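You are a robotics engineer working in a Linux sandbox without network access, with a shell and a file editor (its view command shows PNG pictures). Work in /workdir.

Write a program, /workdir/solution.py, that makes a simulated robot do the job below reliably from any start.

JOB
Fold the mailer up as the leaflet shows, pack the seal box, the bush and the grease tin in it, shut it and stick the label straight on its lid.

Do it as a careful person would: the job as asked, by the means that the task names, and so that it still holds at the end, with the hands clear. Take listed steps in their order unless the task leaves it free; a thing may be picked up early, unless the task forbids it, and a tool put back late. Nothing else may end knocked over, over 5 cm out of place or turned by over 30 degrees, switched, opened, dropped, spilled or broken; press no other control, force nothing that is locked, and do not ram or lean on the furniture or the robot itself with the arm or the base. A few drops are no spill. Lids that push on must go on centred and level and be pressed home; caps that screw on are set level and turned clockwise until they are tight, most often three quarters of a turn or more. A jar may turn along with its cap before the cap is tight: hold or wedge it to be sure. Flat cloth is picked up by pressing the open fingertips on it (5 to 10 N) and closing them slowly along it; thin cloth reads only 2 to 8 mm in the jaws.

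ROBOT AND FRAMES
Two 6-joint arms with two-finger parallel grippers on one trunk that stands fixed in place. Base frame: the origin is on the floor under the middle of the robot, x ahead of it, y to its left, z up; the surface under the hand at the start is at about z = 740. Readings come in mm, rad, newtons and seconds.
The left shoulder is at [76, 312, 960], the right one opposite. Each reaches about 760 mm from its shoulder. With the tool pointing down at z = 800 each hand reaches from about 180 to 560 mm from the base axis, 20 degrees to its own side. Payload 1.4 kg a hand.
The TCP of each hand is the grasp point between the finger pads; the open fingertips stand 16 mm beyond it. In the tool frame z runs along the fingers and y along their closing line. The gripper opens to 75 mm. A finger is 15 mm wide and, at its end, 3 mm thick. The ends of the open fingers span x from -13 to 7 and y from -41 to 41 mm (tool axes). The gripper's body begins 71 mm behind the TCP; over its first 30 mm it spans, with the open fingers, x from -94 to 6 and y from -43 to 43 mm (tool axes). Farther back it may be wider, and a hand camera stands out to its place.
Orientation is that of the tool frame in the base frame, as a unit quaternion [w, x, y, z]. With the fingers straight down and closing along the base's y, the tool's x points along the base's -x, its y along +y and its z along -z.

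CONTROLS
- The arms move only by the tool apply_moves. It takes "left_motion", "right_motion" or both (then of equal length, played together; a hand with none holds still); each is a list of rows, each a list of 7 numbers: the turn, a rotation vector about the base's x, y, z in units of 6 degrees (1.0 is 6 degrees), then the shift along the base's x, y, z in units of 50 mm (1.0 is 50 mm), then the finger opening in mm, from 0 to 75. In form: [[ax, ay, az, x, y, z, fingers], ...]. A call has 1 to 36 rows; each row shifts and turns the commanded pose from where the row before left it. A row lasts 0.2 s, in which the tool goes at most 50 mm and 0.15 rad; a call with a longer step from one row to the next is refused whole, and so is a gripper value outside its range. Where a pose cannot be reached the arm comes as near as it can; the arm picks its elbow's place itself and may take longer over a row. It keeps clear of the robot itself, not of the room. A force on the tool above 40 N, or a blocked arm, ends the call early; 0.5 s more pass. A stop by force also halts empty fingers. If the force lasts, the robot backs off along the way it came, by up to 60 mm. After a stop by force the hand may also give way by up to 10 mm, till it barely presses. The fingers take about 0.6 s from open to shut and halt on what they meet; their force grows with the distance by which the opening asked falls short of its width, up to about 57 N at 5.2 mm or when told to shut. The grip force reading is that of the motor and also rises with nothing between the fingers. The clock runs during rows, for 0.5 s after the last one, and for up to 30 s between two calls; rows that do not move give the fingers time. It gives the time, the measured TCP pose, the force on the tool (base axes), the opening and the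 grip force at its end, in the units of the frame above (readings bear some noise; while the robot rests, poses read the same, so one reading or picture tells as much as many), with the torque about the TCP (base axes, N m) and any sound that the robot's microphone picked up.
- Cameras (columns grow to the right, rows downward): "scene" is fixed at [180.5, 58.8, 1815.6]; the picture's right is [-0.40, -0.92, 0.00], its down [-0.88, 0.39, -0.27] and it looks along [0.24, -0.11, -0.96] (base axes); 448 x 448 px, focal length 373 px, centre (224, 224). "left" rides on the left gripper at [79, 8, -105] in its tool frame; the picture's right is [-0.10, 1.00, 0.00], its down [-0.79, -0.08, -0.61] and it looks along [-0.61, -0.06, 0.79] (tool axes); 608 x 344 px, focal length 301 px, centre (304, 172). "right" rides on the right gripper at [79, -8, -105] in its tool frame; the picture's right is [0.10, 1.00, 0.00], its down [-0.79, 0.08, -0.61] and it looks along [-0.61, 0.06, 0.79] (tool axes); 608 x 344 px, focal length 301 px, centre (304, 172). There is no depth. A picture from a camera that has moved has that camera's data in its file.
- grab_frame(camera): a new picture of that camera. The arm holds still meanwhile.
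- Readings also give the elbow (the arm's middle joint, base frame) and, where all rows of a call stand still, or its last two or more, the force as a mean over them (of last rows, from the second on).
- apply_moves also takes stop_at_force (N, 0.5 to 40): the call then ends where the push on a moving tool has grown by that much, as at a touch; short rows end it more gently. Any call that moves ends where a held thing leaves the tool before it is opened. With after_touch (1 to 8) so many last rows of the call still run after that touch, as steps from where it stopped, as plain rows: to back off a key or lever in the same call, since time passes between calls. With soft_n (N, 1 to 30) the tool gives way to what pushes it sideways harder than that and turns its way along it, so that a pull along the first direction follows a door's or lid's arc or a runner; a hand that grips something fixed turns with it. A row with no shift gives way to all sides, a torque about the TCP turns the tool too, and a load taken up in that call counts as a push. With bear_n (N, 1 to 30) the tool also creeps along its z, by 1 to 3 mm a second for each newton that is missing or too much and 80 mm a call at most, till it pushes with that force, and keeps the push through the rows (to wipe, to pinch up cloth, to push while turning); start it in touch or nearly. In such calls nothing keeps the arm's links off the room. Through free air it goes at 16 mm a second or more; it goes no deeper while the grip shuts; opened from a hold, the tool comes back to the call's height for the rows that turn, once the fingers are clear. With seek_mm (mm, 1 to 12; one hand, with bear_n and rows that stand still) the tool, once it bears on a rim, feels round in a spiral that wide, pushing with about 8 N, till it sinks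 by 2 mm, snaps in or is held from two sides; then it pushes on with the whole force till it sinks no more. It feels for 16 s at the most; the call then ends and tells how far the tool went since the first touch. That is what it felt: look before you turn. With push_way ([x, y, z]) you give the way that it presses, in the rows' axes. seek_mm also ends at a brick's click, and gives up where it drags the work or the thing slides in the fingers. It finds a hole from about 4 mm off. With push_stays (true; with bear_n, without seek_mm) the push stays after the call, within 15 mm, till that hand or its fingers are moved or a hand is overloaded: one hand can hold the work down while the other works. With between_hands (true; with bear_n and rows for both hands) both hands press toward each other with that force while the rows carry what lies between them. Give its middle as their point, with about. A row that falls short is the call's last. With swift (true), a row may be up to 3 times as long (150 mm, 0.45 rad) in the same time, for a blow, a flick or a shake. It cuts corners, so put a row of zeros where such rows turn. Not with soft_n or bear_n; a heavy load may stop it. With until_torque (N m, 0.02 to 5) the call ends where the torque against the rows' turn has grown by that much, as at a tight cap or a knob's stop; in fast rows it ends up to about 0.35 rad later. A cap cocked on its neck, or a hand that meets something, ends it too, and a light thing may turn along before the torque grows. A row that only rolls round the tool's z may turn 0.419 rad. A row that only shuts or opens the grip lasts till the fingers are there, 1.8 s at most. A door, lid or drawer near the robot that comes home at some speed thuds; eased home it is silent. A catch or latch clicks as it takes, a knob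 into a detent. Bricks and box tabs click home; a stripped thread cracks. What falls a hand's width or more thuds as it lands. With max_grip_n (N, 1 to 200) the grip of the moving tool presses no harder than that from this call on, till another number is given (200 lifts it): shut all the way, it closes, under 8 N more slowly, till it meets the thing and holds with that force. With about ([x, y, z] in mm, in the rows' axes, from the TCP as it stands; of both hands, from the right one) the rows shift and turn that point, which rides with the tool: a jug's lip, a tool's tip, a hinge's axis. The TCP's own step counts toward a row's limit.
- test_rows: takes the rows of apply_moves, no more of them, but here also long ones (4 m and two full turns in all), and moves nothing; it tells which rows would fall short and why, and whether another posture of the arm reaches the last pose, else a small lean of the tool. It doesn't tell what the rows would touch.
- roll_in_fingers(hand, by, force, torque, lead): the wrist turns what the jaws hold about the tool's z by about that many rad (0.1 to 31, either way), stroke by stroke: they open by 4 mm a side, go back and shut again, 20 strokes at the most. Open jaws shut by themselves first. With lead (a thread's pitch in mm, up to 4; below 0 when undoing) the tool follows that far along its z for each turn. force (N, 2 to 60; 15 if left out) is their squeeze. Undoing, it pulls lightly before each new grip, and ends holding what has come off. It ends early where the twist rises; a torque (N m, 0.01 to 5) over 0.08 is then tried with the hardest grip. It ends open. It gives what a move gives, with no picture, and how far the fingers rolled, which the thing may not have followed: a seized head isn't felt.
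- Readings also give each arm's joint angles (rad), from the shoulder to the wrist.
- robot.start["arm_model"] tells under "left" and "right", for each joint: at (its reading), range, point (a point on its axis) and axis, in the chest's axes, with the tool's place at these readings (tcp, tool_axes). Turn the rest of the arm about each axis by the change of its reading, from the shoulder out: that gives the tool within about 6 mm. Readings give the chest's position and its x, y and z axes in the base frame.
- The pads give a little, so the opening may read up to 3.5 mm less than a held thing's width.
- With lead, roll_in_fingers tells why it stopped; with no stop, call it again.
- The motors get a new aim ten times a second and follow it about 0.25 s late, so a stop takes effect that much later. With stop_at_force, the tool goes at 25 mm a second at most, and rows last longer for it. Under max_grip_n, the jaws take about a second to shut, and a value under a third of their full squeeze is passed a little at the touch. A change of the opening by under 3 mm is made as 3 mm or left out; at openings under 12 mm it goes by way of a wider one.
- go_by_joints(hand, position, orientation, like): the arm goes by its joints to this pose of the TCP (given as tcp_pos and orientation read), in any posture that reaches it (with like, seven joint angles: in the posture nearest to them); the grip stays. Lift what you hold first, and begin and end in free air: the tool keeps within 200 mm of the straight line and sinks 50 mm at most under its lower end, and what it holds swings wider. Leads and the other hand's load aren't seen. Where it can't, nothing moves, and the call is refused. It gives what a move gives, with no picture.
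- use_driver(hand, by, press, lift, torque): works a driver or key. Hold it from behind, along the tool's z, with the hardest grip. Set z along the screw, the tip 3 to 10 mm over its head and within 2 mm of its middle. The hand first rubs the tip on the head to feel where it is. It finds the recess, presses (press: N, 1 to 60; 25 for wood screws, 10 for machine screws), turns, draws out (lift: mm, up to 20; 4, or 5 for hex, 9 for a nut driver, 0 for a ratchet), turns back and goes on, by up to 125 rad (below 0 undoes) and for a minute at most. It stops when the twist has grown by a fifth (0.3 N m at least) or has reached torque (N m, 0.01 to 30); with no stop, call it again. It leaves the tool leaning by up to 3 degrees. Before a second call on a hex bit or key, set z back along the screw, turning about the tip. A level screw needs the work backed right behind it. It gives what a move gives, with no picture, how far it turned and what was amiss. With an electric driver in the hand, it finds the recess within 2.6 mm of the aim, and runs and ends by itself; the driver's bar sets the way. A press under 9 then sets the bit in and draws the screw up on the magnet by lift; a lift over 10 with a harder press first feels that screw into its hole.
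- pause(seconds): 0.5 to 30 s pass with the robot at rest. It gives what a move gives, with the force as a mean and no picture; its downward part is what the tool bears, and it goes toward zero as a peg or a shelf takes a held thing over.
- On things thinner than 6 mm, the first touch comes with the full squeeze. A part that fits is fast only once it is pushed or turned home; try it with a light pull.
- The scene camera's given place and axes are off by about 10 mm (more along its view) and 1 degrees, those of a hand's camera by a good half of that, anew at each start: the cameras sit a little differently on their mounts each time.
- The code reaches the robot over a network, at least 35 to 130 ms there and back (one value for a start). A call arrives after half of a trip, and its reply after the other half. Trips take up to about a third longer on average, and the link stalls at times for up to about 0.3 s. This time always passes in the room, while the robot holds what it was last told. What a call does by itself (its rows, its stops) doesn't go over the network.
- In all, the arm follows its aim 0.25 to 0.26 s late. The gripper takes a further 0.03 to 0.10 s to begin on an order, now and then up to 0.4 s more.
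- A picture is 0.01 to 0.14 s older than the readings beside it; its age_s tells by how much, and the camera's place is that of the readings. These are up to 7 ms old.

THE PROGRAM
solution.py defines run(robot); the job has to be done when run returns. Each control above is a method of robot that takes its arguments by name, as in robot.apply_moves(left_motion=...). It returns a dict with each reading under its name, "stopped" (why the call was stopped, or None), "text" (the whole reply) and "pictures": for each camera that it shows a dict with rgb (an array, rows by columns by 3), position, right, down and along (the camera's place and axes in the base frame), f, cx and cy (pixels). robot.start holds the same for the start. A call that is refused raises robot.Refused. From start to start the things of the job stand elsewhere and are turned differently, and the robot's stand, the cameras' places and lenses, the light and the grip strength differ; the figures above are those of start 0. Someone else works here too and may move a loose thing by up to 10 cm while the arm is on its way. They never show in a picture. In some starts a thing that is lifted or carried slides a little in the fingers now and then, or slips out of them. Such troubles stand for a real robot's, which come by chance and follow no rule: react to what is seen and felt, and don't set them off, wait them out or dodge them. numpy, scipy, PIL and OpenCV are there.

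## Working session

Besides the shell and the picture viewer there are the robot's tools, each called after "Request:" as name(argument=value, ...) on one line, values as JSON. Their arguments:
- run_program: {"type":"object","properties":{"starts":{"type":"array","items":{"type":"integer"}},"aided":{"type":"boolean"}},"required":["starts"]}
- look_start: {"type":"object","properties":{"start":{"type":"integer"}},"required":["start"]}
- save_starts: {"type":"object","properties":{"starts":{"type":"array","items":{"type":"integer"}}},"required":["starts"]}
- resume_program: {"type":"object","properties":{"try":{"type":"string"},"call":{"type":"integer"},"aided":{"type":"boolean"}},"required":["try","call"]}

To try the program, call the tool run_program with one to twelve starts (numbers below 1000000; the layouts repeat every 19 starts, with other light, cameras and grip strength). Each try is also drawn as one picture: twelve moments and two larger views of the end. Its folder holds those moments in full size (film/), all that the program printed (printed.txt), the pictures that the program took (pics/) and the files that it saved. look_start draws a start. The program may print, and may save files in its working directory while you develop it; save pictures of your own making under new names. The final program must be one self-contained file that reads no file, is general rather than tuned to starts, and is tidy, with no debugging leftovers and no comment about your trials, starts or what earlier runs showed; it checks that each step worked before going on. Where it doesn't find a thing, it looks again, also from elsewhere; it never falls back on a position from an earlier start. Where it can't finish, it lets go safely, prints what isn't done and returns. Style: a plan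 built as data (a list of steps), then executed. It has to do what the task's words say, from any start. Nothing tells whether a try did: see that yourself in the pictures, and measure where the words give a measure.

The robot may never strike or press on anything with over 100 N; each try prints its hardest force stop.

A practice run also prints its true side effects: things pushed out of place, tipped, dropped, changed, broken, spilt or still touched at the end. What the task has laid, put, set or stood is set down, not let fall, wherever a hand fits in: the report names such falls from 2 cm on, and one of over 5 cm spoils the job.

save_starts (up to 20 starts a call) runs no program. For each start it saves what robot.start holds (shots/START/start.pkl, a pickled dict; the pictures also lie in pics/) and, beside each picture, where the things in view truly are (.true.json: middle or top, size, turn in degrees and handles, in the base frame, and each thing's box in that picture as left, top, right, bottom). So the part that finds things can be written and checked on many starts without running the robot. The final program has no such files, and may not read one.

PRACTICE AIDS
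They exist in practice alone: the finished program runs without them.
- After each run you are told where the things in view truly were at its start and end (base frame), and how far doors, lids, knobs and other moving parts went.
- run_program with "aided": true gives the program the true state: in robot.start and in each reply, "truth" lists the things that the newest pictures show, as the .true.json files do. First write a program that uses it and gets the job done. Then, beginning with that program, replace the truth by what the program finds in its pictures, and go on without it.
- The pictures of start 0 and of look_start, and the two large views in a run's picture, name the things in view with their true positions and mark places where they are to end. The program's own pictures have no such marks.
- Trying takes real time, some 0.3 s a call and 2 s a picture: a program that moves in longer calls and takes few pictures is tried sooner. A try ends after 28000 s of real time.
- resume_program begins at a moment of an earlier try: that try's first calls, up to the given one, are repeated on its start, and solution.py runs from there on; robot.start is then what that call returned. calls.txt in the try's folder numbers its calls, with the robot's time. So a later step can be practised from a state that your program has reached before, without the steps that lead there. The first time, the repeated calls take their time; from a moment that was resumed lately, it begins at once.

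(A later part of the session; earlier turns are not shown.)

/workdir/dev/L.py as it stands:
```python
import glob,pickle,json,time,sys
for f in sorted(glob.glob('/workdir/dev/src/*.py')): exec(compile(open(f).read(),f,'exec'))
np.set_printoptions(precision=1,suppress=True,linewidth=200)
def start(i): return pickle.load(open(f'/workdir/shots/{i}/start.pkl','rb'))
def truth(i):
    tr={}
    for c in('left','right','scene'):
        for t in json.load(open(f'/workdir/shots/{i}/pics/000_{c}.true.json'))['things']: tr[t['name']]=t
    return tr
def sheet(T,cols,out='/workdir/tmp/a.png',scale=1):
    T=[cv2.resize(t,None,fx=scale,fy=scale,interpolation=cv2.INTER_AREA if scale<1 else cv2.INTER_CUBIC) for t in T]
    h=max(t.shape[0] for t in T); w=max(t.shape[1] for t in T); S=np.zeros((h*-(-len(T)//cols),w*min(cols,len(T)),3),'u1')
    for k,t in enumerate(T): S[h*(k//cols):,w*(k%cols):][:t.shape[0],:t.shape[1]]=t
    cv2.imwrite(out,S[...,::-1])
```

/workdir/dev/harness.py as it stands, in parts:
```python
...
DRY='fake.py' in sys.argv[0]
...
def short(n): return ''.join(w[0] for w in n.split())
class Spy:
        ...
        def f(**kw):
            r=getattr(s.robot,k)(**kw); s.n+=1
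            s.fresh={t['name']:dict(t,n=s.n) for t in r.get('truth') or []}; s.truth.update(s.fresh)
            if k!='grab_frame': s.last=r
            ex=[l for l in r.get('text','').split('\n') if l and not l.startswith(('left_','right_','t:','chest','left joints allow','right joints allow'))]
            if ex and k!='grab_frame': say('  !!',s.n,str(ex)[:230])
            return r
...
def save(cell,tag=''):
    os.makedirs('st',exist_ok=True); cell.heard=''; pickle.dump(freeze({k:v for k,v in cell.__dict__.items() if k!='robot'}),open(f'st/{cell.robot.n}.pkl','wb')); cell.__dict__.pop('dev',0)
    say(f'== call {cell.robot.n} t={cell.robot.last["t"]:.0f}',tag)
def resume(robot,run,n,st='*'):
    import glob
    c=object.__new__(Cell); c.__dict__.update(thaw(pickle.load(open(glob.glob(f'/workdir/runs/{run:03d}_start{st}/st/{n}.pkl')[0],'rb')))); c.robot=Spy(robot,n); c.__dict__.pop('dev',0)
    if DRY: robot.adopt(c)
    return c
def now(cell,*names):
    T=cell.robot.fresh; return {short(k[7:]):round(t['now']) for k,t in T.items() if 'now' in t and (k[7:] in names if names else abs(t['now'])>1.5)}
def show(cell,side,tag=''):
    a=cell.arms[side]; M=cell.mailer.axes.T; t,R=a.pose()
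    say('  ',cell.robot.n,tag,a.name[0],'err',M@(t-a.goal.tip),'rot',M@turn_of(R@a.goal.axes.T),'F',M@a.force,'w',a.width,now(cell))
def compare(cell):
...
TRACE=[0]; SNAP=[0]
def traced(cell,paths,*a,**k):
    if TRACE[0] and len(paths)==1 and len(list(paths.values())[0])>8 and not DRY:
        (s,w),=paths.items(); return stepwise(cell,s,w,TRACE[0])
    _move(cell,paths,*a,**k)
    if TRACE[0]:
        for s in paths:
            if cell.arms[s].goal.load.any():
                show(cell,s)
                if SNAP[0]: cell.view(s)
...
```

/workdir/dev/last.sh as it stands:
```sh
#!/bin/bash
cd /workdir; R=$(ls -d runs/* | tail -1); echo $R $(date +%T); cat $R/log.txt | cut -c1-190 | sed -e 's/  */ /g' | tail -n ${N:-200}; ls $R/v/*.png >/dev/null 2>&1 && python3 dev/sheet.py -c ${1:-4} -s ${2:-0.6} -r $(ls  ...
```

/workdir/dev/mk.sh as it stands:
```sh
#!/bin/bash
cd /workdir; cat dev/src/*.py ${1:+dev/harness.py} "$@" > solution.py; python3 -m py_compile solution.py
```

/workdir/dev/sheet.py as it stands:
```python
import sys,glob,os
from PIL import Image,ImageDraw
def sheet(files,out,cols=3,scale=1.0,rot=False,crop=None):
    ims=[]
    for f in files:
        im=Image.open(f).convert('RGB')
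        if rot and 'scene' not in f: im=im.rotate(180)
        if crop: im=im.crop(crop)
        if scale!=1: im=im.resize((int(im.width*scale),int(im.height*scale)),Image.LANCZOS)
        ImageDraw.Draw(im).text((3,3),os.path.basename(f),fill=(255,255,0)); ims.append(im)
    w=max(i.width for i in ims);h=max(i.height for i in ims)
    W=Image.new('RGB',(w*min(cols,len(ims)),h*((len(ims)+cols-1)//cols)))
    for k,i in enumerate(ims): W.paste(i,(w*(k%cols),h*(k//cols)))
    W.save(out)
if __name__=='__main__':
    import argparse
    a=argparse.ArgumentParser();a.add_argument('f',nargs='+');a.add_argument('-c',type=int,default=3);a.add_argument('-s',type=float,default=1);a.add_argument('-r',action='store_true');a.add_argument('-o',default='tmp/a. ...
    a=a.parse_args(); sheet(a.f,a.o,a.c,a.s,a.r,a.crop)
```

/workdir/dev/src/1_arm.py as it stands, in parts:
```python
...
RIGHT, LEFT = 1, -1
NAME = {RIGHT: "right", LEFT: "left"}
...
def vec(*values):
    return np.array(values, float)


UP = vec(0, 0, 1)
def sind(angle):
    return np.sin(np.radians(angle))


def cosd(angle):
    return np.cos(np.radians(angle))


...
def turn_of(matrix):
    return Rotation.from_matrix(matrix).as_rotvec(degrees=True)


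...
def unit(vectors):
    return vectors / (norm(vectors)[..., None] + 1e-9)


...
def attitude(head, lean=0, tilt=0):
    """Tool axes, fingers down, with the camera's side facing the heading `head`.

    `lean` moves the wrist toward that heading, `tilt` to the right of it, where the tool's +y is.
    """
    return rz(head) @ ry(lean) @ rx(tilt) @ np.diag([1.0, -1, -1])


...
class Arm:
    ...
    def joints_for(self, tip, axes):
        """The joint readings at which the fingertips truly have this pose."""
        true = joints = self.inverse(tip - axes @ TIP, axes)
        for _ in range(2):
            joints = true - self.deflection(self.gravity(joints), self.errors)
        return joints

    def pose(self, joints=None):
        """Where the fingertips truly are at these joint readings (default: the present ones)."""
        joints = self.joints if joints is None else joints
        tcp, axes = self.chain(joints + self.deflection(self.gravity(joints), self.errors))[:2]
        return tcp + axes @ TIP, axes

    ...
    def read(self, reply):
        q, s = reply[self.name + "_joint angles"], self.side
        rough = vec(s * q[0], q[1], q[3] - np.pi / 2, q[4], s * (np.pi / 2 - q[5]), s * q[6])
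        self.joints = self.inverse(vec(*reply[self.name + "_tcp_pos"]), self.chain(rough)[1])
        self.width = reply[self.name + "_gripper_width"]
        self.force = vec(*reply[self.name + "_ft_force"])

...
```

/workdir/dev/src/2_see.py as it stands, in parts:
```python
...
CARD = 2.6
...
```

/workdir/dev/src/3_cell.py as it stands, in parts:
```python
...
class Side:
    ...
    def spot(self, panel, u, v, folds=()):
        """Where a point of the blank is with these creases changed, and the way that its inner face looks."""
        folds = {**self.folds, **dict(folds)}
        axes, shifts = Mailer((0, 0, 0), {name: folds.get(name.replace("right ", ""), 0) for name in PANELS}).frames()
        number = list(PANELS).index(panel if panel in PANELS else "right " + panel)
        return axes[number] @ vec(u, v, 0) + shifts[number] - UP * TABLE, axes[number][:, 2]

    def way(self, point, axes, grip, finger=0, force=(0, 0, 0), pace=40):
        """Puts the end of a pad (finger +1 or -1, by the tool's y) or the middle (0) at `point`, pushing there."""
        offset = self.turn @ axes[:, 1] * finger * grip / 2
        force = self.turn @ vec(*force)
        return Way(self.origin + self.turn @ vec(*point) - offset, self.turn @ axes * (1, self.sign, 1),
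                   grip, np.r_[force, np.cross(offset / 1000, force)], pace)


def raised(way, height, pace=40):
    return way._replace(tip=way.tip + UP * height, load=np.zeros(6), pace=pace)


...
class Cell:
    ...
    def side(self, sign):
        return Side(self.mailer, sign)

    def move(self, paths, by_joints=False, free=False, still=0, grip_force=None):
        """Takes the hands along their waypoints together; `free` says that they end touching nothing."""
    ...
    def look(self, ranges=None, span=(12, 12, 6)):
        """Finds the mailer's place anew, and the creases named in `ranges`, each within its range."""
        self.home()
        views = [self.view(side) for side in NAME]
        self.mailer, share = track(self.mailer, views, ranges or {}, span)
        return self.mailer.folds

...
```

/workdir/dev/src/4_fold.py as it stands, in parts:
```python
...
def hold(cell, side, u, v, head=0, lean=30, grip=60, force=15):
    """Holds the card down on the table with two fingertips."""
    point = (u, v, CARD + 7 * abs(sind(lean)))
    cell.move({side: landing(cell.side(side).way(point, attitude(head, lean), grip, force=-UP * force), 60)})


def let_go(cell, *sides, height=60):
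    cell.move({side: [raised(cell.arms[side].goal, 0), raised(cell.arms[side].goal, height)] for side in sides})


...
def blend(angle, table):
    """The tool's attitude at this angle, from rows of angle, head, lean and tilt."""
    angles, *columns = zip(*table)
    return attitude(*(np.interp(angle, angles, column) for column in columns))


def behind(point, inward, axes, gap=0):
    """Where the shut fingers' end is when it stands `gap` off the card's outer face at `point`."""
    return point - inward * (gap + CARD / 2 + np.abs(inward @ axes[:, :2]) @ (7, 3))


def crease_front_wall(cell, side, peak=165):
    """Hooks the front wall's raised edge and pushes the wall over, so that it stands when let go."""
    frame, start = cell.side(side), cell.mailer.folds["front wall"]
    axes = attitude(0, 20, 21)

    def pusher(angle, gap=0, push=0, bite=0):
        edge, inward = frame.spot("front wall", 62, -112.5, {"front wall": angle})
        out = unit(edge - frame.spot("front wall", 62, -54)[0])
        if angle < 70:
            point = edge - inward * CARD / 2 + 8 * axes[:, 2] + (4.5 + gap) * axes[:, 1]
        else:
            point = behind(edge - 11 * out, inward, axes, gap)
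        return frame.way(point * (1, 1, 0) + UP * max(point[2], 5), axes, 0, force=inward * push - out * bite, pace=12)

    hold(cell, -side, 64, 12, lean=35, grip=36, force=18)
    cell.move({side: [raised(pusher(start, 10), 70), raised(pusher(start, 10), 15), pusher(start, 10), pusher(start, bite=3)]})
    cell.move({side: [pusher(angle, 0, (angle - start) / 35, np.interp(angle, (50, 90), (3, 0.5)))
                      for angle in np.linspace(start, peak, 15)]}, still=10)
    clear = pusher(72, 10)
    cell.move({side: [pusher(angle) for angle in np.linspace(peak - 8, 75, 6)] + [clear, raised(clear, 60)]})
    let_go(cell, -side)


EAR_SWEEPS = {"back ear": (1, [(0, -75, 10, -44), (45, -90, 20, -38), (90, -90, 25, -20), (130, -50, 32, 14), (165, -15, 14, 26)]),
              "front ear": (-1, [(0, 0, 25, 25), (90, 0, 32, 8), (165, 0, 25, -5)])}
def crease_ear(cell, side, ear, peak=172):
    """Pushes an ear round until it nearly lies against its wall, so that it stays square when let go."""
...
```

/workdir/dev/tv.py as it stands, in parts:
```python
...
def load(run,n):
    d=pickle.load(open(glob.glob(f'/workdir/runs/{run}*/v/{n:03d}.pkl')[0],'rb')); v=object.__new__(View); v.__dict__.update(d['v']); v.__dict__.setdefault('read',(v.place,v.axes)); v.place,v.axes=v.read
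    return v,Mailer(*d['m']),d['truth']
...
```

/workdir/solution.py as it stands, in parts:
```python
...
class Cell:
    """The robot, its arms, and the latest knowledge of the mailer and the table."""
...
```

Request:
resume_program(try="039_start5", call=118, aided=true)

```text
start 5: the program ran to its end; ended at 236 s after 12 calls; force stops 0; side effects: none; picture: runs/040_start5/film.png
truly, at the start (base frame, mm): mailer middle [440.0, -51.0, 741.0], turned -91.0 degrees; seal box middle [476.0, 268.0, 748.0], turned -32.0 degrees; mailer inside top [444.0, -51.0, 743.0], turned -91.0 degrees; bush middle [608.0, 206.0, 749.0], turned 171.0 degrees; grease tin middle [608.0, 294.0, 749.0], turned -75.0 degrees; label middle [626.0, -426.0, 815.0], turned -94.0 degrees; mailer front wall middle [357.0, -50.0, 741.0], turned to 0.0 degrees (shut 90.0, open 0.0); mailer right front ear middle [357.0, -161.0, 741.0], turned to -0.0 degrees (shut 90.0, open 0.0); mailer left front ear middle [359.0, 61.0, 741.0], turned to -0.0 degrees (shut 90.0, open 0.0); mailer right outer wall middle [439.0, -171.0, 741.0], turned to -0.0 degrees (shut 90.0, open 0.0); mailer right wall top middle [438.0, -204.0, 741.0], turned to 0.0 degrees (shut 90.0, open 0.0); mailer left outer wall middle [441.0, 70.0, 741.0], turned to -0.0 degrees (shut 90.0, open 0.0); mailer right inner wall middle [438.0, -236.0, 741.0], turned to 0.0 degrees (shut 90.0, open 0.0); mailer left wall top middle [442.0, 103.0, 741.0], turned to 0.0 degrees (shut 90.0, open 0.0); mailer back wall middle [524.0, -51.0, 741.0], turned to -0.0 degrees (shut 90.0, open 0.0); mailer right back ear middle [521.0, -163.0, 741.0], turned to 0.0 degrees (shut 90.0, open 0.0)
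truly, at the end (base frame, mm): mailer middle [419.0, -23.0, 741.0], turned -91.0 degrees; seal box middle [476.0, 268.0, 748.0], turned -32.0 degrees; mailer inside top [423.0, -23.0, 743.0], turned -91.0 degrees; bush middle [608.0, 206.0, 749.0], turned 171.0 degrees; grease tin middle [608.0, 294.0, 749.0], turned -75.0 degrees; label middle [626.0, -426.0, 815.0], turned -94.0 degrees; mailer left lid wing middle [505.0, 77.0, 849.0], turned to 10.8 degrees (shut 90.0, open 0.0); mailer right lid wing middle [506.0, -125.0, 848.0], turned to 0.0 degrees (shut 90.0, open 0.0); mailer left front ear middle [339.0, 89.0, 747.0], turned to 0.1 degrees (shut 90.0, open 0.0); mailer right front ear middle [336.0, -133.0, 747.0], turned to 0.3 degrees (shut 90.0, open 0.0); mailer left wall top middle [421.0, 131.0, 742.0], turned to 0.0 degrees (shut 90.0, open 0.0); mailer left outer wall middle [420.0, 98.0, 742.0], turned to 0.0 degrees (shut 90.0, open 0.0); mailer left inner wall middle [421.0, 163.0, 742.0], turned to -0.0 degrees (shut 90.0, open 0.0); mailer right wall top middle [417.0, -176.0, 742.0], turned to -0.2 degrees (shut 90.0, open 0.0); mailer right outer wall middle [417.0, -143.0, 742.0], turned to 0.0 degrees (shut 90.0, open 0.0); mailer right inner wall middle [416.0, -208.0, 742.0], turned to 0.2 degrees (shut 90.0, open 0.0)
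truly, parts that move: mailer front wall turns from 90 (shut) to 0 (open) degrees: 0 at the start, 0 to 32.1 on the way, 11.7 at the end; mailer right front ear turns from 90 (shut) to 0 (open) degrees: -0 at the start, -0 to 0.3 on the way, 0.3 at the end; mailer left front ear turns from 90 (shut) to 0 (open) degrees: -0 at the start, -0 to 0.1 on the way, 0.1 at the end; mailer right outer wall turns from 90 (shut) to 0 (open) degrees: -0 at the start, -0 to -0 on the way, 0 at the end; mailer right wall top turns from 90 (shut) to 0 (open) degrees: 0 at the start, -0.2 to 0 on the way, -0.2 at the end; mailer left outer wall turns from 90 (shut) to 0 (open) degrees: -0 at the start, -0 to -0 on the way, 0 at the end; mailer right inner wall turns from 90 (shut) to 0 (open) degrees: 0 at the start, 0 to 0.2 on the way, 0.2 at the end; mailer left wall top turns from 90 (shut) to 0 (open) degrees: 0 at the start, 0 to 0 on the way, 0 at the end
```

```bash
cd /workdir; dev/last.sh 3 0.6 9
```

```text
runs/040_start5 22:54:43
 120 l err [-3.5 -4. -5.8] rot [-1. 0.1 -0. ] F [ 1.1 -1. 21.9] w 35.9 {'bw': 72, 'llw': 11, 'fw': 10}
 121 r err [-0. 2. 1.2] rot [ 0.5 0.2 -0. ] F [ 0.9 -3.3 0.4] w 0.0 {'fw': 9, 'bw': 72, 'llw': 11}
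 122 r err [ 3.9 -8.2 -7.2] rot [-1.9 -0.5 0.3] F [ 0.1 -2.7 -2. ] w 0.0 {'fw': 22, 'bw': 72, 'llw': 11}
 123 r err [-1.8 11. 6.5] rot [ 2.3 0.5 -0.6] F [ 0.6 -0.4 0.7] w 0.0 {'bw': 72, 'fw': 12, 'llw': 11}
 124 r err [ 3.8 3.5 -2.5] rot [ 0.7 -0.5 -0.5] F [ 0.4 -1.1 -0.3] w 0.0 {'bw': 72, 'fw': 12}
 125 r err [ 11.7 -13.4 -12.1] rot [-2.8 -2.2 -0.6] F [ 0.5 -2.1 2.5] w 0.0 {'bw': 72, 'fw': 12}
== call 130 t=236 front
```

```bash
cd /workdir; for r in 033 034 035 036; do echo $r; cat runs/${r}_start5/log.txt | cut -c1-150 | sed -e 's/  */ /g' | grep -v pose | tail -n 22; done 2>/dev/null | tail -n 50; cat dev/dry.py | head -60
```

```text
 73 l err [-4.8 3.3 -2.2] rot [0.3 1.1 1. ] F [-0.6 -2.2 -1.4] w 74.9 {'llw': 29, 'bw': 68, 'l': 3}
 74 l err [-0.6 -0.3 -2.5] rot [0.1 0.4 0.4] F [-0.6 -3.4 -0.8] w 74.9 {'llw': 20, 'l': 2, 'bw': 49}
 75 l err [ 1.6 -2.3 -0.9] rot [-0.4 -0.2 -0.2] F [ 0.3 2.4 -0.3] w 74.9 {'llw': 13, 'bw': 36}
== call 81 t=142 lifted
 82 r err [ 2. -1.7 -3.8] rot [-0.2 -0.8 0.3] F [ 0.5 -0.8 18.7] w 72.5 {'bw': 36}
 File "solution.py", line 645, in move raise Trouble(f"the {NAME[side]} hand cannot reach there") <run_path>.Trouble: the left hand cannot reach 
034
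 67 r err [ 4.7 -5.7 -4.5] rot [-0.5 -0.9 -0. ] F [-0.6 0.2 18.6] w 60.8 {'bw': 12}
 69 l err [ 0.5 -1.4 -1.2] rot [-1. 0.1 -0.1] F [-0. 4.1 -1.3] w 74.9 {'llw': 7, 'bw': 27}
 70 l err [ 2.3 -0.7 -2.3] rot [-0.4 0.3 -0.1] F [-0.5 5.5 -1.7] w 74.9 {'llw': 22, 'l': 5, 'bw': 48}
 71 l err [ 0.2 -2. -2.5] rot [-0.4 0.3 -0.3] F [-0.4 3.6 0.5] w 74.9 {'llw': 23, 'bw': 77, 'l': 6}
 72 l err [ -0.4 -14.4 -13.2] rot [-3.9 1. -0.5] F [-0.2 0.8 0.1] w 74.9 {'bw': 31}
 73 l err [ 0.7 -2.4 -0.7] rot [-0.1 -0. -0.3] F [-0.1 -1.5 0.7] w 74.9 {'bw': 31}
 74 l err [ 1.8 -2.9 -1.2] rot [-0.1 0.2 -0.1] F [ 0.2 -1.7 0.4] w 74.9 {'llw': 19, 'bw': 31}
 75 l err [ 1.9 -2.2 -1.7] rot [-0.1 -0.1 -0.4] F [ 1. -1.1 -0.3] w 74.9 {'llw': 19, 'bw': 31}
== call 81 t=142 lifted
035
 67 r err [ 1.8 -4.9 -3.9] rot [-0.4 -0.5 0.2] F [ 1.6 -0.9 21.2] w 60.8 {'bw': 12}
 69 l err [-5. 1.1 -2.4] rot [-0.6 0.3 0.6] F [-0.5 2.6 -0.7] w 74.9 {'llw': 6, 'bw': 24}
 70 l err [-2.7 3.4 -3.3] rot [0.6 0.7 0.3] F [-1.4 6. -1.8] w 74.9 {'llw': 27, 'l': 4, 'bw': 41}
 71 l err [-4.3 6.2 -0.7] rot [1.3 0.7 0.9] F [-0.5 4.1 -0.4] w 74.9 {'llw': 26, 'l': 5, 'bw': 70}
 72 l err [-8.9 19.7 6.4] rot [3.7 0.9 3.6] F [-1.4 3.5 0.9] w 74.9 {'llw': 28, 'l': -3, 'bw': 88, 'tf': -3}
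 73 l err [-6.9 4.9 -3.5] rot [0.5 1.2 1.5] F [-1.5 -2.1 0.3] w 74.9 {'llw': 24, 'l': 2, 'bw': 76}
 74 l err [-0.4 -0.7 -2.8] rot [-0. 0.4 0.1] F [-0.4 -2.3 -0.7] w 74.9 {'llw': 18, 'l': 2, 'bw': 54}
 75 l err [ 2.3 -0.7 -1.9] rot [-0.6 -0.2 -0.4] F [ 0.2 -1.6 -0.8] w 74.9 {'llw': 12, 'bw': 39}
== call 81 t=143 lifted
 82 r err [ 2.5 -1.6 -4. ] rot [-0. -0.9 0.1] F [ 1.2 0.8 19.4] w 72.5 {'bw': 39}
 84 l err [-0.1 -0.6 -1.7] rot [-0.2 -0.2 0. ] F [-0.8 2.2 -1.1] w 0.0 {'llw': 16, 'bw': 56}
 85 l err [-0.1 1.3 -0.1] rot [ 0.6 -0. -0. ] F [-0.3 3.8 -0.7] w 0.0 {'llw': 22, 'row': 2, 'rfe': 2, 'l': 3}
 86 l err [-4.5 5.3 -5.6] rot [1.3 1. 0.8] F [-2.5 4.1 -0.4] w 0.0 {'llw': 26}
 87 l err [ -4.1 -10.7 -10.6] rot [-2.1 1.8 0. ] F [0.1 0.4 0. ] w 0.0 {}
 88 l err [ -5.5 -8. -10.5] rot [-1.5 2. 0.1] F [-0.1 0.5 1.9] w 0.0 {}
== call 95 t=170 creased
036
 67 r err [ 3.8 -7.5 -5.5] rot [-0.8 -0.9 0.1] F [ 1.8 -0.5 23.7] w 51.9 {'bw': 12}
 69 l err [-4.6 1.1 -1.3] rot [-0.4 0.3 0.5] F [-2.1 5. -2.6] w 74.9 {'llw': 6}
 70 l err [-2. 3. -2.9] rot [0.4 0.4 0.1] F [-0.3 5.5 -1. ] w 74.9 {'llw': 19, 'l': 4}
 71 l err [-1.5 4. -0.6] rot [0.9 0.2 0.3] F [-0.7 3.6 -2.7] w 74.9 {'llw': 25, 'l': 6}
 72 l err [-3.5 7.6 2.6] rot [2. 0.6 1.3] F [-0.8 2.8 1.3] w 74.9 {'llw': 25, 'l': 2, 'bw': 90}
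 73 l err [-4.2 3.8 -1.8] rot [0.3 1.1 1.1] F [-0.7 -0.6 -0.1] w 74.9 {'llw': 23, 'l': 3}
 74 l err [-0.8 -1.4 -2.7] rot [0.1 0.5 0.1] F [-0.1 -2.7 0.1] w 74.9 {'llw': 16, 'l': 2}
 75 l err [ 1.8 -2.2 -1.8] rot [-0.4 -0.1 -0.7] F [ 1.3 -4. 0.1] w 74.9 {'llw': 11, 'bw': 40}
== call 81 t=143 lifted
 82 r err [ 3.1 -1.2 -3.8] rot [-0.1 -0.7 -0.3] F [ 0.9 -0.9 19.5] w 74.5 {'bw': 40}
 84 l err [-1.1 1.7 2.6] rot [ 0.2 -0.4 -0. ] F [-0.2 2.8 0.2] w 0.0 {'llw': 11, 'bw': 54}
 85 l err [-1.2 1.2 -0.2] rot [ 0.1 -0.3 0. ] F [ 0.4 3.3 -1.6] w 0.0 {'llw': 11, 'l': 4, 'bw': 82}
 86 l err [ 0.2 3.3 -0.1] rot [ 0.8 -0.4 0.3] F [1.4 3.6 0.3] w 0.0 {'llw': 11, 'l': 4, 'bw': 109}
 87 l err [0.8 3.6 1.2] rot [ 0.4 -0.6 0.2] F [0.1 3. 1.9] w 0.0 {'llw': 11, 'lbe': -2, 'rbe': -2, 'l': 6, 'bw': 137}
 88 l err [ 6.3 22.3 25.4] rot [ 3.8 -3.9 0.3] F [-1.5 2.9 8.9] w 0.0 {'llw': 11, 'lbe': -8, 'rbe': -8, 'l': 9, 'bw': 141}
== call 95 t=171 creased
def search_place(m,*a):
    t=FAKE.tr['mailer']; return Mailer((*t['centre'][:2],t['yaw']))
def locate_camera(m,v): return np.eye(6)
def locate_fingers(a,v): return np.zeros((0,3)),np.zeros((0,2)),np.zeros((0,2))
from scipy.spatial import ConvexHull
def _inside(parts,P,m=0):
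    d=np.full(len(P),1e9)
    for part in parts:
        E=ConvexHull(part).equations; d=np.minimum(d,(P@E[:,:3].T+E[:,3]).max(1))
    return d
def _dense(parts): return np.concatenate([(p[:,None]+(p-p[:,None])*k).reshape(-1,3) for p in parts for k in(0,.25,.5)])
def tube(a,b,r):
    d=unit(b-a); x=unit(np.cross(d,(.3,.5,.8))); y=np.cross(d,x); return np.array([e+r*(x*cosd(k)+y*sind(k)) for e in(a,b) for k in range(0,360,60)])
def links(arm,q):
    _,R,P,D=arm.chain(q); o=D[4]*np.sign(D[4]@(P[4]-P[2])+1e-9) if 0 else D[4]
    return [tube(P[4]-30*o,P[4]+78*o,33),tube(P[3],P[4],36),tube(P[2]+(P[3]-P[2])*.2,P[3],36)]
_mv=_move
def _move(cell,paths,by_joints=False,*a,**k):
    import inspect
    who=[f for f in inspect.stack() if f.function not in('_move','traced','<module>')][:2]; who='/'.join(f'{f.function}:{f.lineno}' for f in who)
    S={s:cell.arms[s].sample(w,by_joints) for s,w in paths.items()}; n=max(map(len,S.values())); surf=cell.mailer.surface(6); lab=RASTER[::6,::6][RASTER[::6,::6]>=0]; names=list(PANELS); out={}
    def note(k,v,lim,i):
        if v<lim and v<out.get(k,(1e9,))[0]: out[k]=(round(float(v),2 if 'joint' in k else None),f'{i+1}/{n}')
    for i in range(n):
        H={}
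        for s,a_ in cell.arms.items():
            q,g,_=S[s][min(i,len(S[s])-1)] if s in S else (a_.aim,a_.goal.grip,0); t,R=a_.pose(q); H[s]=[p@R.T+t for p in hand_parts(g)]+links(a_,q)
            if s not in S: continue
            h=NAME[s][0]; m=np.minimum(q-JOINT_RANGE[:,0],JOINT_RANGE[:,1]-q); note(f'{h} joint{m.argmin()}',m.min(),.06,i); P=_dense(H[s])
            note(h+' table',P[:,2].min()-TABLE,-1.5,i); note(h+' slab',np.maximum(P[:,0]-150,np.maximum(P[:,2]-893,840-P[:,2])).min(),12,i)
            for tag,parts,lim in(('finger',H[s][:4],-1),('body',H[s][4:],6)):
                d=_inside(parts,surf); note(f'{h} {tag} {short(names[lab[d.argmin()]])}',d.min(),lim,i)
        note('hands',min(_inside(H[1],_dense(H[-1])).min(),_inside(H[-1],_dense(H[1])).min()),15,i)
    if out: print('  ',who,out)
    _mv(cell,paths,by_joints,*a,**k)
```

```bash
cd /workdir; python3 - <<'E'
p='dev/src/4_fold.py'; s=open(p).read()
a=s.index('def crease_front_wall'); b=s.index('EAR_SWEEPS =')
s=s[:a]+'''def crease_front_wall(cell, side, peak=150, tilt=27):
    """Scoops up the front wall's raised edge with a pad and pushes the wall over, so that it stands when let go."""
    frame, start = cell.side(side), cell.mailer.folds["front wall"]
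    axes = attitude(0, 18, tilt)

    def pusher(angle, gap=0, push=0):
        edge, inward = frame.spot("front wall", 58, -112.5, {"front wall": angle})
        edge, out = edge - inward * CARD / 2, vec(0, -cosd(angle), sind(angle))
        slant = max(0, 90 - tilt - angle)
        depth = min(14, (edge[2] - 3) / cosd(tilt))
        point = edge + depth * axes[:, 2] + gap * axes[:, 1] if slant else edge - depth * out - gap * inward
        return frame.way(point * (1, 1, 0) + UP * max(point[2], 3), axes, 36, 1,
                         push * (inward - out * 0.8 * np.tan(np.radians(slant))), 12)

    hold(cell, -side, 60, 20, lean=35, grip=24, force=22)
    entry = pusher(start, 10)
    cell.move({side: [raised(entry, 70), raised(entry, 15), entry, pusher(start), pusher(start, push=3)]})
    cell.move({side: [pusher(angle, push=np.interp(angle, (start, 60, peak), (3, 4, 5)))
                      for angle in np.linspace(start, peak, 15)]}, still=10)
    clear = pusher(72, 10)
    cell.move({side: [pusher(angle) for angle in np.linspace(peak - 8, 75, 6)] + [clear, raised(clear, 60)]})
    let_go(cell, -side)


'''+s[b:]
open(p,'w').write(s)
E
cat > dev/x3.py <<'E'
@guard
def run(robot):
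    c=resume(robot,39,118,5); TRACE[0]=0
    c.move({RIGHT:[c.arms[RIGHT].goal]},grip_force=200); TRACE[0]=3
    crease_front_wall(c,RIGHT); f=c.look({'front wall':(0,100) if not DRY else (73,73)}); save(c,'front')
    if f['front wall']<62: return
    TRACE[0]=4
    for s in(RIGHT,LEFT):
        for e in('back ear','front ear'):
            crease_ear(c,s,e); f=c.look({e[:-3]+'wall':(40,95),NAME[s]+' '+e:(0,110) if not DRY else (90,90)}); save(c,e)
E
sed -i 's/^    if TRACE\[0\] and len(paths)==1 and len(list(paths.values())\[0\])>8 and not DRY:/    if DRY: return _move(cell,paths,*a,**k)\n    if TRACE[0] and len(paths)==1 and len(list(paths.values())[0])>8:/' dev/harness.py
dev/mk.sh dev/x3.py; python3 dev/fake.py 5 2>&1| tail -30 | cut -c1-200
```

```text
-- 5
   crease_front_wall:945/run:1080 {'r finger fw': (-1, '2/15')}
== call 127 t=20 front
   crease_ear:969/run:1085 {'r joint3': (-0.11, '8/14'), 'r joint2': (-0.03, '14/14'), 'r table': (-14, '14/14'), 'r finger rbe': (-3, '14/14')}
Traceback (most recent call last):
  File "/workdir/dev/fake.py", line 30, in <module>
    FAKE=Fake(i); print('--',i); run(FAKE)
                                 ~~~^^^^^^
  File "solution.py", line 1071, in run
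  File "solution.py", line 1085, in run
  File "solution.py", line 969, in crease_ear
  File "solution.py", line 1048, in traced
  File "<string>", line 35, in _move
  File "solution.py", line 653, in move
Trouble: the right hand cannot reach there
```

```bash
cd /workdir; sed -n 965,972p solution.py | cut -c1-160; cat dev/fake.py; cat dev/rc.py
```

```text
    hold(cell, -side, 165, 0, grip=60)
    entry = pusher(start, 9)
    outside = entry._replace(tip=entry.tip + frame.turn @ vec(32, 0, 5), pace=30)
    cell.move({side: [raised(outside._replace(tip=outside.tip + frame.turn @ vec(25, -15 - 15 * end, 0)), 70), outside, entry]})
    cell.move({side: [pusher(angle, push=(angle - start) / 100) for angle in np.linspace(start, peak, 16)]})
    clear = pusher(95, 12)
    cell.move({side: [pusher(angle) for angle in np.linspace(peak - 10, 100, 6)] + [clear, raised(clear._replace(tip=clear.tip + frame.turn @ vec(25, -20 - 10 *
"""dry run of solution.py against an ideal robot: reach, row limits, clearances"""
import sys,json
exec(compile(open('/workdir/solution.py').read(),'solution.py','exec'))
from scipy.spatial.transform import Rotation as Rot
class Refused(Exception): pass
class Fake:
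    Refused=Refused
    def __init__(s,i):
        s.start=pickle.load(open(f'/workdir/shots/{i}/start.pkl','rb')); s.tr={}
        for c in('left','right','scene'):
            for t in json.load(open(f'/workdir/shots/{i}/pics/000_{c}.true.json'))['things']: s.tr[t['name']]=t
        s.k={g:Arm(g,s.start) for g in NAME}; s.p={g:a.sent for g,a in s.k.items()}; s.w={g:75 for g in NAME}; s.t=0
    def adopt(s,c): s.p={g:a.sent for g,a in c.arms.items()}
    def rep(s):
        r=dict(s.start); r['text']=''; r['truth']=[]; r['stopped']=None; r['t']=s.t
        for g,(p,R) in s.p.items():
            a=s.k[g].inverse(p,R); h=NAME[g]; r[h+'_tcp_pos']=p; r[h+'_joint angles']=[g*a[0],a[1],0,a[2]+np.pi/2,a[3],np.pi/2-g*a[4],g*a[5]]; r[h+'_gripper_width']=s.w[g]
        return r
    def apply_moves(s,**k):
        for g,h in NAME.items():
            for r in k.get(h+'_motion',[]):
                r=np.array(r); assert norm(r[3:6])<=1 and norm(r[:3])*6<=8.59 and 0<=r[6]<=75,r
                s.p[g]=(s.p[g][0]+r[3:6]*50,rotation(r[:3]*6)@s.p[g][1]); s.w[g]=r[6]
        s.t+=.5+.2*max(len(v) for n,v in k.items() if 'motion' in n); return s.rep()
    def pause(s,**k): return s.rep()
    def grab_frame(s,camera): return dict(pictures=s.start['pictures'],truth=[])
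os.makedirs('/tmp/fake',exist_ok=True); os.chdir('/tmp/fake')
if os.path.exists('/workdir/dev/dry.py'): exec(open('/workdir/dev/dry.py').read())
for i in (eval(sys.argv[1]) if not sys.argv[1].isdigit() else [int(sys.argv[1])]):
    FAKE=Fake(i); print('--',i); run(FAKE)
print('dry ok')
exec(open('/workdir/dev/L.py').read())
S0=start(5); ARM={s:Arm(s,S0) for s in NAME}
def marg(point,axes,X=380,Y=0,side=RIGHT,grip=0,finger=0):
    w=Side(Mailer((X,Y,-90)),side).way(point,axes,grip,finger); q=ARM[side].joints_for(w.tip,w.axes); m=np.minimum(q-JOINT_RANGE[:,0],JOINT_RANGE[:,1]-q); P=hand_points(w)
    return f'{m.min():.2f}/{m.argmin()}'+('S' if np.maximum(P[:,0]-150,np.maximum(P[:,2]-893,840-P[:,2])).min()<15 else '')
from scipy.spatial import ConvexHull
def short(n): return ''.join(w[0] for w in n.split())
PN=['f+t','f+r','f-t','f-r','body','wrist','cam']
def clear(point,axes,grip=0,finger=0,folds={},lim=8,side=RIGHT):
    m=Mailer((380,0,-90)).changed(folds=folds); w=Side(m,side).way(point,axes,grip,finger); P=m.surface(3); lab=RASTER[::3,::3][RASTER[::3,::3]>=0]; out=[]
    for n,part in zip(PN,hand_parts(grip)):
        part=part@w.axes.T+w.tip; E=ConvexHull(part).equations; d=(P@E[:,:3].T+E[:,3]).max(1)-1.3
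        for k in set(lab[d<lim]): out.append(f'{n}:{short(list(PANELS)[k])} {d[lab==k].min():.0f}')
        if part[:,2].min()-TABLE<lim: out.append(f'{n}:T {part[:,2].min()-TABLE:.0f}')
    return ', '.join(out)
_EQ={}
def eqs(g):
    if g not in _EQ: _EQ[g]=[np.unique(ConvexHull(p).equations.round(4),axis=0) for p in hand_parts(g)]
    return _EQ[g]
def seg(P,a,b):
    t=np.clip((P-a)@(b-a)/((b-a)@(b-a)),0,1); return norm(P-a-t[:,None]*(b-a))
PL=((400,30),(380,-30),(380,60))
def score(point,A,grip,finger,P,near=14,places=PL):
    """clearance (mm, by part) of everything but the finger's end, least joint margin, low extent in u"""
    tip=vec(*point)-A[:,1]*finger*grip/2; L=(P-tip)@A; far=norm(P-point); d=[]
    for n,E in zip(PN,eqs(grip)):
        x=(L@E[:,:3].T+E[:,3]).max(1)-1.3
        d.append(((x+np.maximum(0,(45-far)*.25))[far>near].min()*(2 if n[0]=='f' else 1),n))
    H=np.concatenate(hand_parts(grip))@A.T+tip; d.append((H[np.r_[norm(H-tip)>60]][:,2].min()-3,'T')); mm=9
    for X,Y in places:
        m=Mailer((X,Y,-90)); w=Side(m,RIGHT).way(tip,A,grip); q=ARM[1].joints_for(w.tip,w.axes); mm=min(mm,joint_margin(q)); W=hand_points(w); d.append((np.maximum(W[:,0]-150,np.maximum(W[:,2]-893,840-W[:,2])).min(),'slab'))
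    _,_,J,D=ARM[1].chain(q); J=(J-m.origin)@m.axes; o=D[4]@m.axes
    d.append((min((seg(P,J[4],J[4]+50*o)-35).min(),(seg(P,J[3],J[4])-36).min(),(seg(P,J[2],J[3])-36).min()),'link'))
    return min(d),mm,H[H[:,2]<85][:,0].max(initial=0)
def cloud(folds):
    m=Mailer((0,0,0)).changed(folds=folds); return m.surface(4)-UP*TABLE
def best(point,grip,finger,folds,heads=range(-150,61,15),leans=range(-20,46,10),tilts=range(-50,51,10),n=6,cap=16,ok=None):
    P=cloud(folds); R=[]
    for h,l,t in product(heads,leans,tilts):
        A=attitude(h,l,t)
        if A[2,2]>-.5 or (ok and not ok(A)): continue
        (c,w),m,u=score(point,A,grip,finger,P)
        if m>.12: R.append((min(c,cap)+10*min(m,.5)+10*-A[2,2],(h,l,t),round(c),w,round(m,2),round(u)))
    return [r[1:] for r in sorted(R,reverse=True)[:n]]
def at(folds,panel,u,v,h=0):
    m=Mailer((0,0,0)).changed(folds=folds); return m.points([list(PANELS).index(panel)],vec(u,v,h)[None])[0]-UP*TABLE
```

```bash
cd /workdir; cat > dev/x4.py <<'E'
@guard
def run(robot):
    c=resume(robot,39,118,5); print(c.mailer.place,{short(k):round(a) for k,a in c.mailer.folds.items()})
    f=c.side(RIGHT); print(f.spot('back ear',123,82))
    c2=resume(robot,39,130,5); print(c2.mailer.place,{short(k):round(a) for k,a in c2.mailer.folds.items()})
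    for c in(c,c2):
        f=c.side(RIGHT); p,i=f.spot('back ear',123,82); A=blend(0,EAR_SWEEPS['back ear'][1]); w=f.way(behind(p,i,A,9),A,0); a=c.arms[RIGHT]; q=a.joints_for(w.tip,w.axes); print(w.tip,q*100,a.pose(q)[0])
E
dev/mk.sh dev/x4.py; python3 dev/fake.py 5 2>&1| tail -30 | cut -c1-250
```

```text
-- 5
[410.1 -23.  -91.4] {'f': 0, 'fw': 10, 'bw': 71, 'l': 2, 'tf': -2, 'rfe': 1, 'rbe': -1, 'rlw': 0, 'row': 0, 'rwt': 0, 'riw': 1, 'lfe': 1, 'lbe': -1, 'llw': 10, 'low': 1, 'lwt': 0, 'liw': 0}
(array([123. ,  63.8,  27.5]), array([ 0. , -0.9,  0.3]))
[409.1 -22.3 -91.4] {'f': 0, 'fw': 68, 'bw': 70, 'l': 3, 'tf': -3, 'rfe': 1, 'rbe': -1, 'rlw': 0, 'row': 1, 'rwt': 0, 'riw': 0, 'lfe': 1, 'lbe': -1, 'llw': 10, 'low': 1, 'lwt': 0, 'liw': 0}
[ 487.7 -147.6  761.7] [  5.6 107.2 -37.4  83.7  83.2 -24. ] [ 487.7 -147.6  761.7]
[ 486.9 -146.8  761.5] [  5.8 106.9 -36.8  83.2  83.2 -23.8] [ 486.9 -146.8  761.5]
dry ok
```

```bash
cd /workdir; cat > dev/x4.py <<'E'
@guard
def run(robot):
    c=resume(robot,39,118,5); c.look({'front wall':(73,73)}); print(c.mailer.place,{short(k):round(a) for k,a in c.mailer.folds.items()})
    mv=Cell.move
    def m(cell,p,*a,**k):
        print({s:[w.tip for w in v] for s,v in p.items()}); mv(cell,p,*a,**k)
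    Cell.move=m
    crease_ear(c,RIGHT,'back ear')
E
dev/mk.sh dev/x4.py; python3 dev/fake.py 5 2>&1| head -8 | cut -c1-250; cat dev/dry.py | head -3; grep -n "def blend" -A4 solution.py; grep -n "def behind" -A4 solution.py
```

```text
-- 5
[450.4 -49.1 -86.1] {'f': 0, 'fw': 73, 'bw': 2, 'l': 1, 'tf': 0, 'rfe': 0, 'rbe': 0, 'rlw': 0, 'row': 0, 'rwt': 0, 'riw': 0, 'lfe': 0, 'lbe': 0, 'llw': 1, 'low': 0, 'lwt': 0, 'liw': 0}
{-1: [array([439.2, 115.5, 806.1]), array([439.2, 115.5, 756.1]), array([439.2, 115.5, 746.1]), array([439.2, 115.5, 746.1])]}
{1: [array([ 514.9, -225.1,  803.8]), array([ 543.1, -198.1,  733.8]), array([ 541. , -166.2,  728.8])]}
   m:1081/crease_ear:969 {'r joint3': (-0.06, '8/14'), 'r joint2': (-0.03, '14/14'), 'r table': (-14, '14/14'), 'r finger rbe': (-3, '14/14')}
Traceback (most recent call last):
  File "/workdir/dev/fake.py", line 30, in <module>
    FAKE=Fake(i); print('--',i); run(FAKE)
def search_place(m,*a):
    t=FAKE.tr['mailer']; return Mailer((*t['centre'][:2],t['yaw']))
def locate_camera(m,v): return np.eye(6)
917:def blend(angle, table):
918-    """The tool's attitude at this angle, from rows of angle, head, lean and tilt."""
919-    angles, *columns = zip(*table)
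920-    return attitude(*(np.interp(angle, angles, column) for column in columns))
921-
923:def behind(point, inward, axes, gap=0):
924-    """Where the shut fingers' end is when it stands `gap` off the card's outer face at `point`."""
925-    return point - inward * (gap + CARD / 2 + np.abs(inward @ axes[:, :2]) @ (7, 3))
926-
927-
```

```bash
cd /workdir; echo 'Cell.look=both_look' >> dev/harness.py; dev/mk.sh dev/x3.py; python3 dev/fake.py 5 2>&1| tail -30 | cut -c1-200
```

```text
-- 5
   crease_front_wall:945/run:1081 {'r finger fw': (-1, '2/15')}
== call 125 t=20 front
   crease_ear:970/run:1086 {'r finger rbe': (-2, '4/36')}
== call 131 t=43 back ear
   crease_ear:970/run:1086 {'r finger rfe': (-2, '2/16')}
== call 137 t=60 front ear
   crease_ear:970/run:1086 {'l finger lbe': (-3, '1/36')}
== call 143 t=83 back ear
   crease_ear:970/run:1086 {'l finger lfe': (-2, '2/16')}
== call 149 t=99 front ear
dry ok
```

Request:
resume_program(try="039_start5", call=118, aided=true)

```text
start 5: the program ran to its end; ended at 239 s after 14 calls; force stops 0; side effects: none; picture: runs/041_start5/film.png
truly, at the start (base frame, mm): mailer middle [440.0, -51.0, 741.0], turned -91.0 degrees; seal box middle [476.0, 268.0, 748.0], turned -32.0 degrees; mailer inside top [444.0, -51.0, 743.0], turned -91.0 degrees; bush middle [608.0, 206.0, 749.0], turned 171.0 degrees; grease tin middle [608.0, 294.0, 749.0], turned -75.0 degrees; label middle [626.0, -426.0, 815.0], turned -94.0 degrees; mailer front wall middle [357.0, -50.0, 741.0], turned to 0.0 degrees (shut 90.0, open 0.0); mailer right front ear middle [357.0, -161.0, 741.0], turned to -0.0 degrees (shut 90.0, open 0.0); mailer left front ear middle [359.0, 61.0, 741.0], turned to -0.0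 degrees (shut 90.0, open 0.0); mailer right outer wall middle [439.0, -171.0, 741.0], turned to -0.0 degrees (shut 90.0, open 0.0); mailer right wall top middle [438.0, -204.0, 741.0], turned to 0.0 degrees (shut 90.0, open 0.0); mailer left outer wall middle [441.0, 70.0, 741.0], turned to -0.0 degrees (shut 90.0, open 0.0); mailer right inner wall middle [438.0, -236.0, 741.0], turned to 0.0 degrees (shut 90.0, open 0.0); mailer left wall top middle [442.0, 103.0, 741.0], turned to 0.0 degrees (shut 90.0, open 0.0); mailer back wall middle [524.0, -51.0, 741.0], turned to -0.0 degrees (shut 90.0, open 0.0); mailer right back ear middle [521.0, -163.0, 741.0], turned to 0.0 degrees (shut 90.0, open 0.0)
truly, at the end (base frame, mm): mailer middle [446.0, -24.0, 741.0], turned -76.0 degrees; seal box middle [476.0, 268.0, 748.0], turned -32.0 degrees; mailer inside top [450.0, -23.0, 743.0], turned -76.0 degrees; bush middle [608.0, 206.0, 749.0], turned 171.0 degrees; grease tin middle [608.0, 294.0, 749.0], turned -75.0 degrees; label middle [626.0, -426.0, 815.0], turned -94.0 degrees; mailer left lid wing middle [505.0, 95.0, 849.0], turned to 10.7 degrees (shut 90.0, open 0.0); mailer right front ear middle [395.0, -151.0, 752.0], turned to 0.3 degrees (shut 90.0, open 0.0); mailer left front ear middle [341.0, 65.0, 752.0], turned to 0.1 degrees (shut 90.0, open 0.0); mailer left inner wall middle [401.0, 156.0, 742.0], turned to -0.0 degrees (shut 90.0, open 0.0); mailer left wall top middle [409.0, 125.0, 742.0], turned to 0.0 degrees (shut 90.0, open 0.0); mailer left outer wall middle [417.0, 93.0, 742.0], turned to 0.0 degrees (shut 90.0, open 0.0); mailer left back ear middle [481.0, 99.0, 768.0], turned to -1.2 degrees (shut 90.0, open 0.0); mailer front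 wall middle [367.0, -43.0, 753.0], turned to 22.2 degrees (shut 90.0, open 0.0); mailer tuck flap middle [557.0, 4.0, 921.0], turned to -0.2 degrees (shut 90.0, open 0.0); mailer lid middle [533.0, -2.0, 847.0], turned to 0.7 degrees (shut 90.0, open 0.0)
truly, parts that move: mailer front wall turns from 90 (shut) to 0 (open) degrees: 0 at the start, 0 to 49.2 on the way, 22.2 at the end; mailer right front ear turns from 90 (shut) to 0 (open) degrees: -0 at the start, -0 to 0.3 on the way, 0.3 at the end; mailer left front ear turns from 90 (shut) to 0 (open) degrees: -0 at the start, -0 to 0.1 on the way, 0.1 at the end; mailer right outer wall turns from 90 (shut) to 0 (open) degrees: -0 at the start, -0 to -0 on the way, 0 at the end; mailer right wall top turns from 90 (shut) to 0 (open) degrees: 0 at the start, -0.2 to 0 on the way, -0.2 at the end; mailer left outer wall turns from 90 (shut) to 0 (open) degrees: -0 at the start, -0 to -0 on the way, 0 at the end; mailer right inner wall turns from 90 (shut) to 0 (open) degrees: 0 at the start, 0 to 0.2 on the way, 0.2 at the end; mailer left wall top turns from 90 (shut) to 0 (open) degrees: 0 at the start, 0 to 0 on the way, 0 at the end
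```

```bash
cd /workdir; dev/last.sh 3 0.6 6
```

```text
runs/041_start5 22:59:16
 120 l err [ -4.7 -8.6 -12.3] rot [-1.7 1. -0.3] F [-1.1 0.3 30.1] w 24.2 {'bw': 72, 'llw': 11, 'fw': 10}
 121 r err [-1. 0.9 4.7] rot [-0. -0.1 0.1] F [ 2.1 -6.8 0.2] w 35.9 {'fw': 11, 'bw': 72, 'llw': 11}
 122 r err [ 1. -5.5 -0.5] rot [-1.5 -0.2 0.3] F [ 1.2 -4.8 -2. ] w 35.9 {'fw': 21, 'bw': 72, 'llw': 11}
 123 r err [ 7.5 -9.8 -4.9] rot [-2.6 -1.5 0.2] F [ 2.5 -5.6 -2.1] w 35.9 {'fw': 40, 'bw': 72, 'llw': 11}
 124 r err [ 10.9 -14.7 -5.7] rot [-3. -2.5 0.1] F [ 4.3 -7.9 1.8] w 35.9 {'fw': 49, 'bw': 71, 'llw': 11}
 125 r err [ 16.4 -22.4 -14.4] rot [-4.7 -3.5 0.3] F [ 4.6 -11. 4.8] w 36.3 {'fw': 47, 'bw': 71, 'llw': 11}
 126 r err [ 24.3 -41.9 -24. ] rot [-8.7 -5.3 0.6] F [ 3.5 -8.5 8.7] w 36.3 {'fw': 19, 'bw': 71, 'llw': 11}
 132 pose [437.5 -23.5 -76. ] -truth [-8.5 0.5 0. ] {'fw': (23, 22), 'bw': (70, -99), 'tf': (-3, 0), 'llw': (11, 11)}
== call 132 t=237 front
```

```bash
cd /workdir; python3 - <<'E'
p='dev/src/4_fold.py'; s=open(p).read()
a=s.index('def crease_front_wall'); b=s.index('EAR_SWEEPS =')
s=s[:a]+'''def sweep(cell, side, pusher, start, end, push, most, step=14):
    """Pushes a flap round, raising or easing the push by what the soft arm is behind or ahead."""
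    angle, last = start, start
    for _ in range(int((end - start) / step) + 6):
        goal = min(end, max(last, angle + step))
        cell.move({side: [pusher(a, push=push) for a in np.linspace(last, goal, 3)[1:]]})
        way = pusher(goal, push=1)
        lag = (way.tip - cell.arms[side].pose()[0]) @ unit(way.load[:3]) + 0.4 * push
        angle = goal - lag / ((way.tip - pusher(goal - 1).tip) @ unit(way.load[:3]))
        if goal == end and (lag < 2 or push == most):
            break
        last, push = goal, np.clip(push + 0.17 * lag, 0.3, most)
    return angle


def crease_front_wall(cell, side, peak=142, tilt=27):
    """Scoops up the front wall's raised edge with a pad and pushes the wall over, so that it stands when let go."""
    frame, start = cell.side(side), cell.mailer.folds["front wall"]
    axes = attitude(0, 26, tilt)

    def pusher(angle, gap=0, push=0):
        edge, inward = frame.spot("front wall", 30, -112.5, {"front wall": angle})
        edge, out = edge - inward * CARD / 2, vec(0, -cosd(angle), sind(angle))
        slant = max(0, 90 - tilt - angle)
        depth = min(14, (edge[2] - 5) / cosd(tilt))
        point = edge + depth * axes[:, 2] + gap * axes[:, 1] if slant else edge - depth * out - gap * inward
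        return frame.way(point * (1, 1, 0) + UP * max(point[2], 4), axes, 30, 1,
                         push * (inward - out * 0.6 * np.tan(np.radians(slant))), 12)

    hold(cell, -side, 22, 26, lean=40, grip=36, force=22)
    entry = pusher(start, 10)
    cell.move({side: [raised(entry, 70), raised(entry, 15), entry, pusher(start), pusher(start, push=3)]})
    sweep(cell, side, pusher, start, peak, 3.5, 9)
    clear = pusher(72, 10)
    cell.move({side: [pusher(angle) for angle in np.linspace(peak - 8, 75, 6)] + [clear, raised(clear, 60)]})
    let_go(cell, -side)


'''+s[b:]
s=s.replace("""    cell.move({side: [pusher(angle, push=(angle - start) / 100) for angle in np.linspace(start, peak, 16)]})
""","""    sweep(cell, side, pusher, start, peak, 1, 4, 22)
""")
open(p,'w').write(s)
p='dev/harness.py'; s=open(p).read()
s=s.replace("'F',M@a.force,'w',a.width,now(cell))","'F',M@a.force,'cmd',M@a.goal.load[:3],'w',round(a.width),now(cell))")
s=s.replace("'err',M@(t-a.goal.tip),'rot',M@turn_of(R@a.goal.axes.T),","'at',(M@(a.goal.tip-cell.mailer.origin)).round().astype(int),'err',M@(t-a.goal.tip),")
open(p,'w').write(s)
E
sed -i 's/TRACE\[0\]=3/TRACE[0]=9/; s/TRACE\[0\]=4/TRACE[0]=9/' dev/x3.py
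dev/mk.sh dev/x3.py; python3 dev/fake.py 5 2>&1| tail -30 | cut -c1-200
```

```text
-- 5
   hold:822/crease_front_wall:957 {'l body tf': (5, '19/19')}
   sweep:933/crease_front_wall:960 {'r finger fw': (-2, '1/2')}
   sweep:933/crease_front_wall:960 {'hands': (11, '2/2')}
   sweep:933/crease_front_wall:960 {'hands': (9, '2/2')}
   crease_front_wall:962/run:1095 {'hands': (11, '1/10')}
   let_go:826/crease_front_wall:963 {'l body tf': (5, '8/10')}
== call 131 t=22 front
   sweep:933/crease_ear:984 {'r finger rbe': (-3, '4/4')}
== call 144 t=48 back ear
   sweep:933/crease_ear:984 {'r finger rfe': (-2, '3/3')}
== call 156 t=67 front ear
   sweep:933/crease_ear:984 {'l finger lbe': (-3, '1/4')}
== call 168 t=93 back ear
   sweep:933/crease_ear:984 {'l finger lfe': (-2, '2/3')}
== call 180 t=112 front ear
dry ok
```

```bash
cd /workdir; sed -i 's/hold(cell, -side, 22, 26, lean=40, grip=36, force=22)/hold(cell, -side, 24, 25, -8, 40, 36, 22)/; s/frame.spot("front wall", 30, -112.5, {"front wall": angle})/frame.spot("front wall", 36, -112.5, {"front wall": angle})/' dev/src/4_fold.py; dev/mk.sh dev/x3.py; python3 dev/fake.py 5 2>&1| head -8 | cut -c1-200
```

```text
-- 5
   sweep:933/crease_front_wall:960 {'r finger fw': (-2, '1/2')}
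   sweep:933/crease_front_wall:960 {'hands': (11, '2/2')}
   sweep:933/crease_front_wall:960 {'hands': (10, '2/2')}
   crease_front_wall:962/run:1095 {'hands': (15, '1/10')}
== call 131 t=22 front
   sweep:933/crease_ear:984 {'r finger rbe': (-3, '4/4')}
== call 144 t=48 back ear
```

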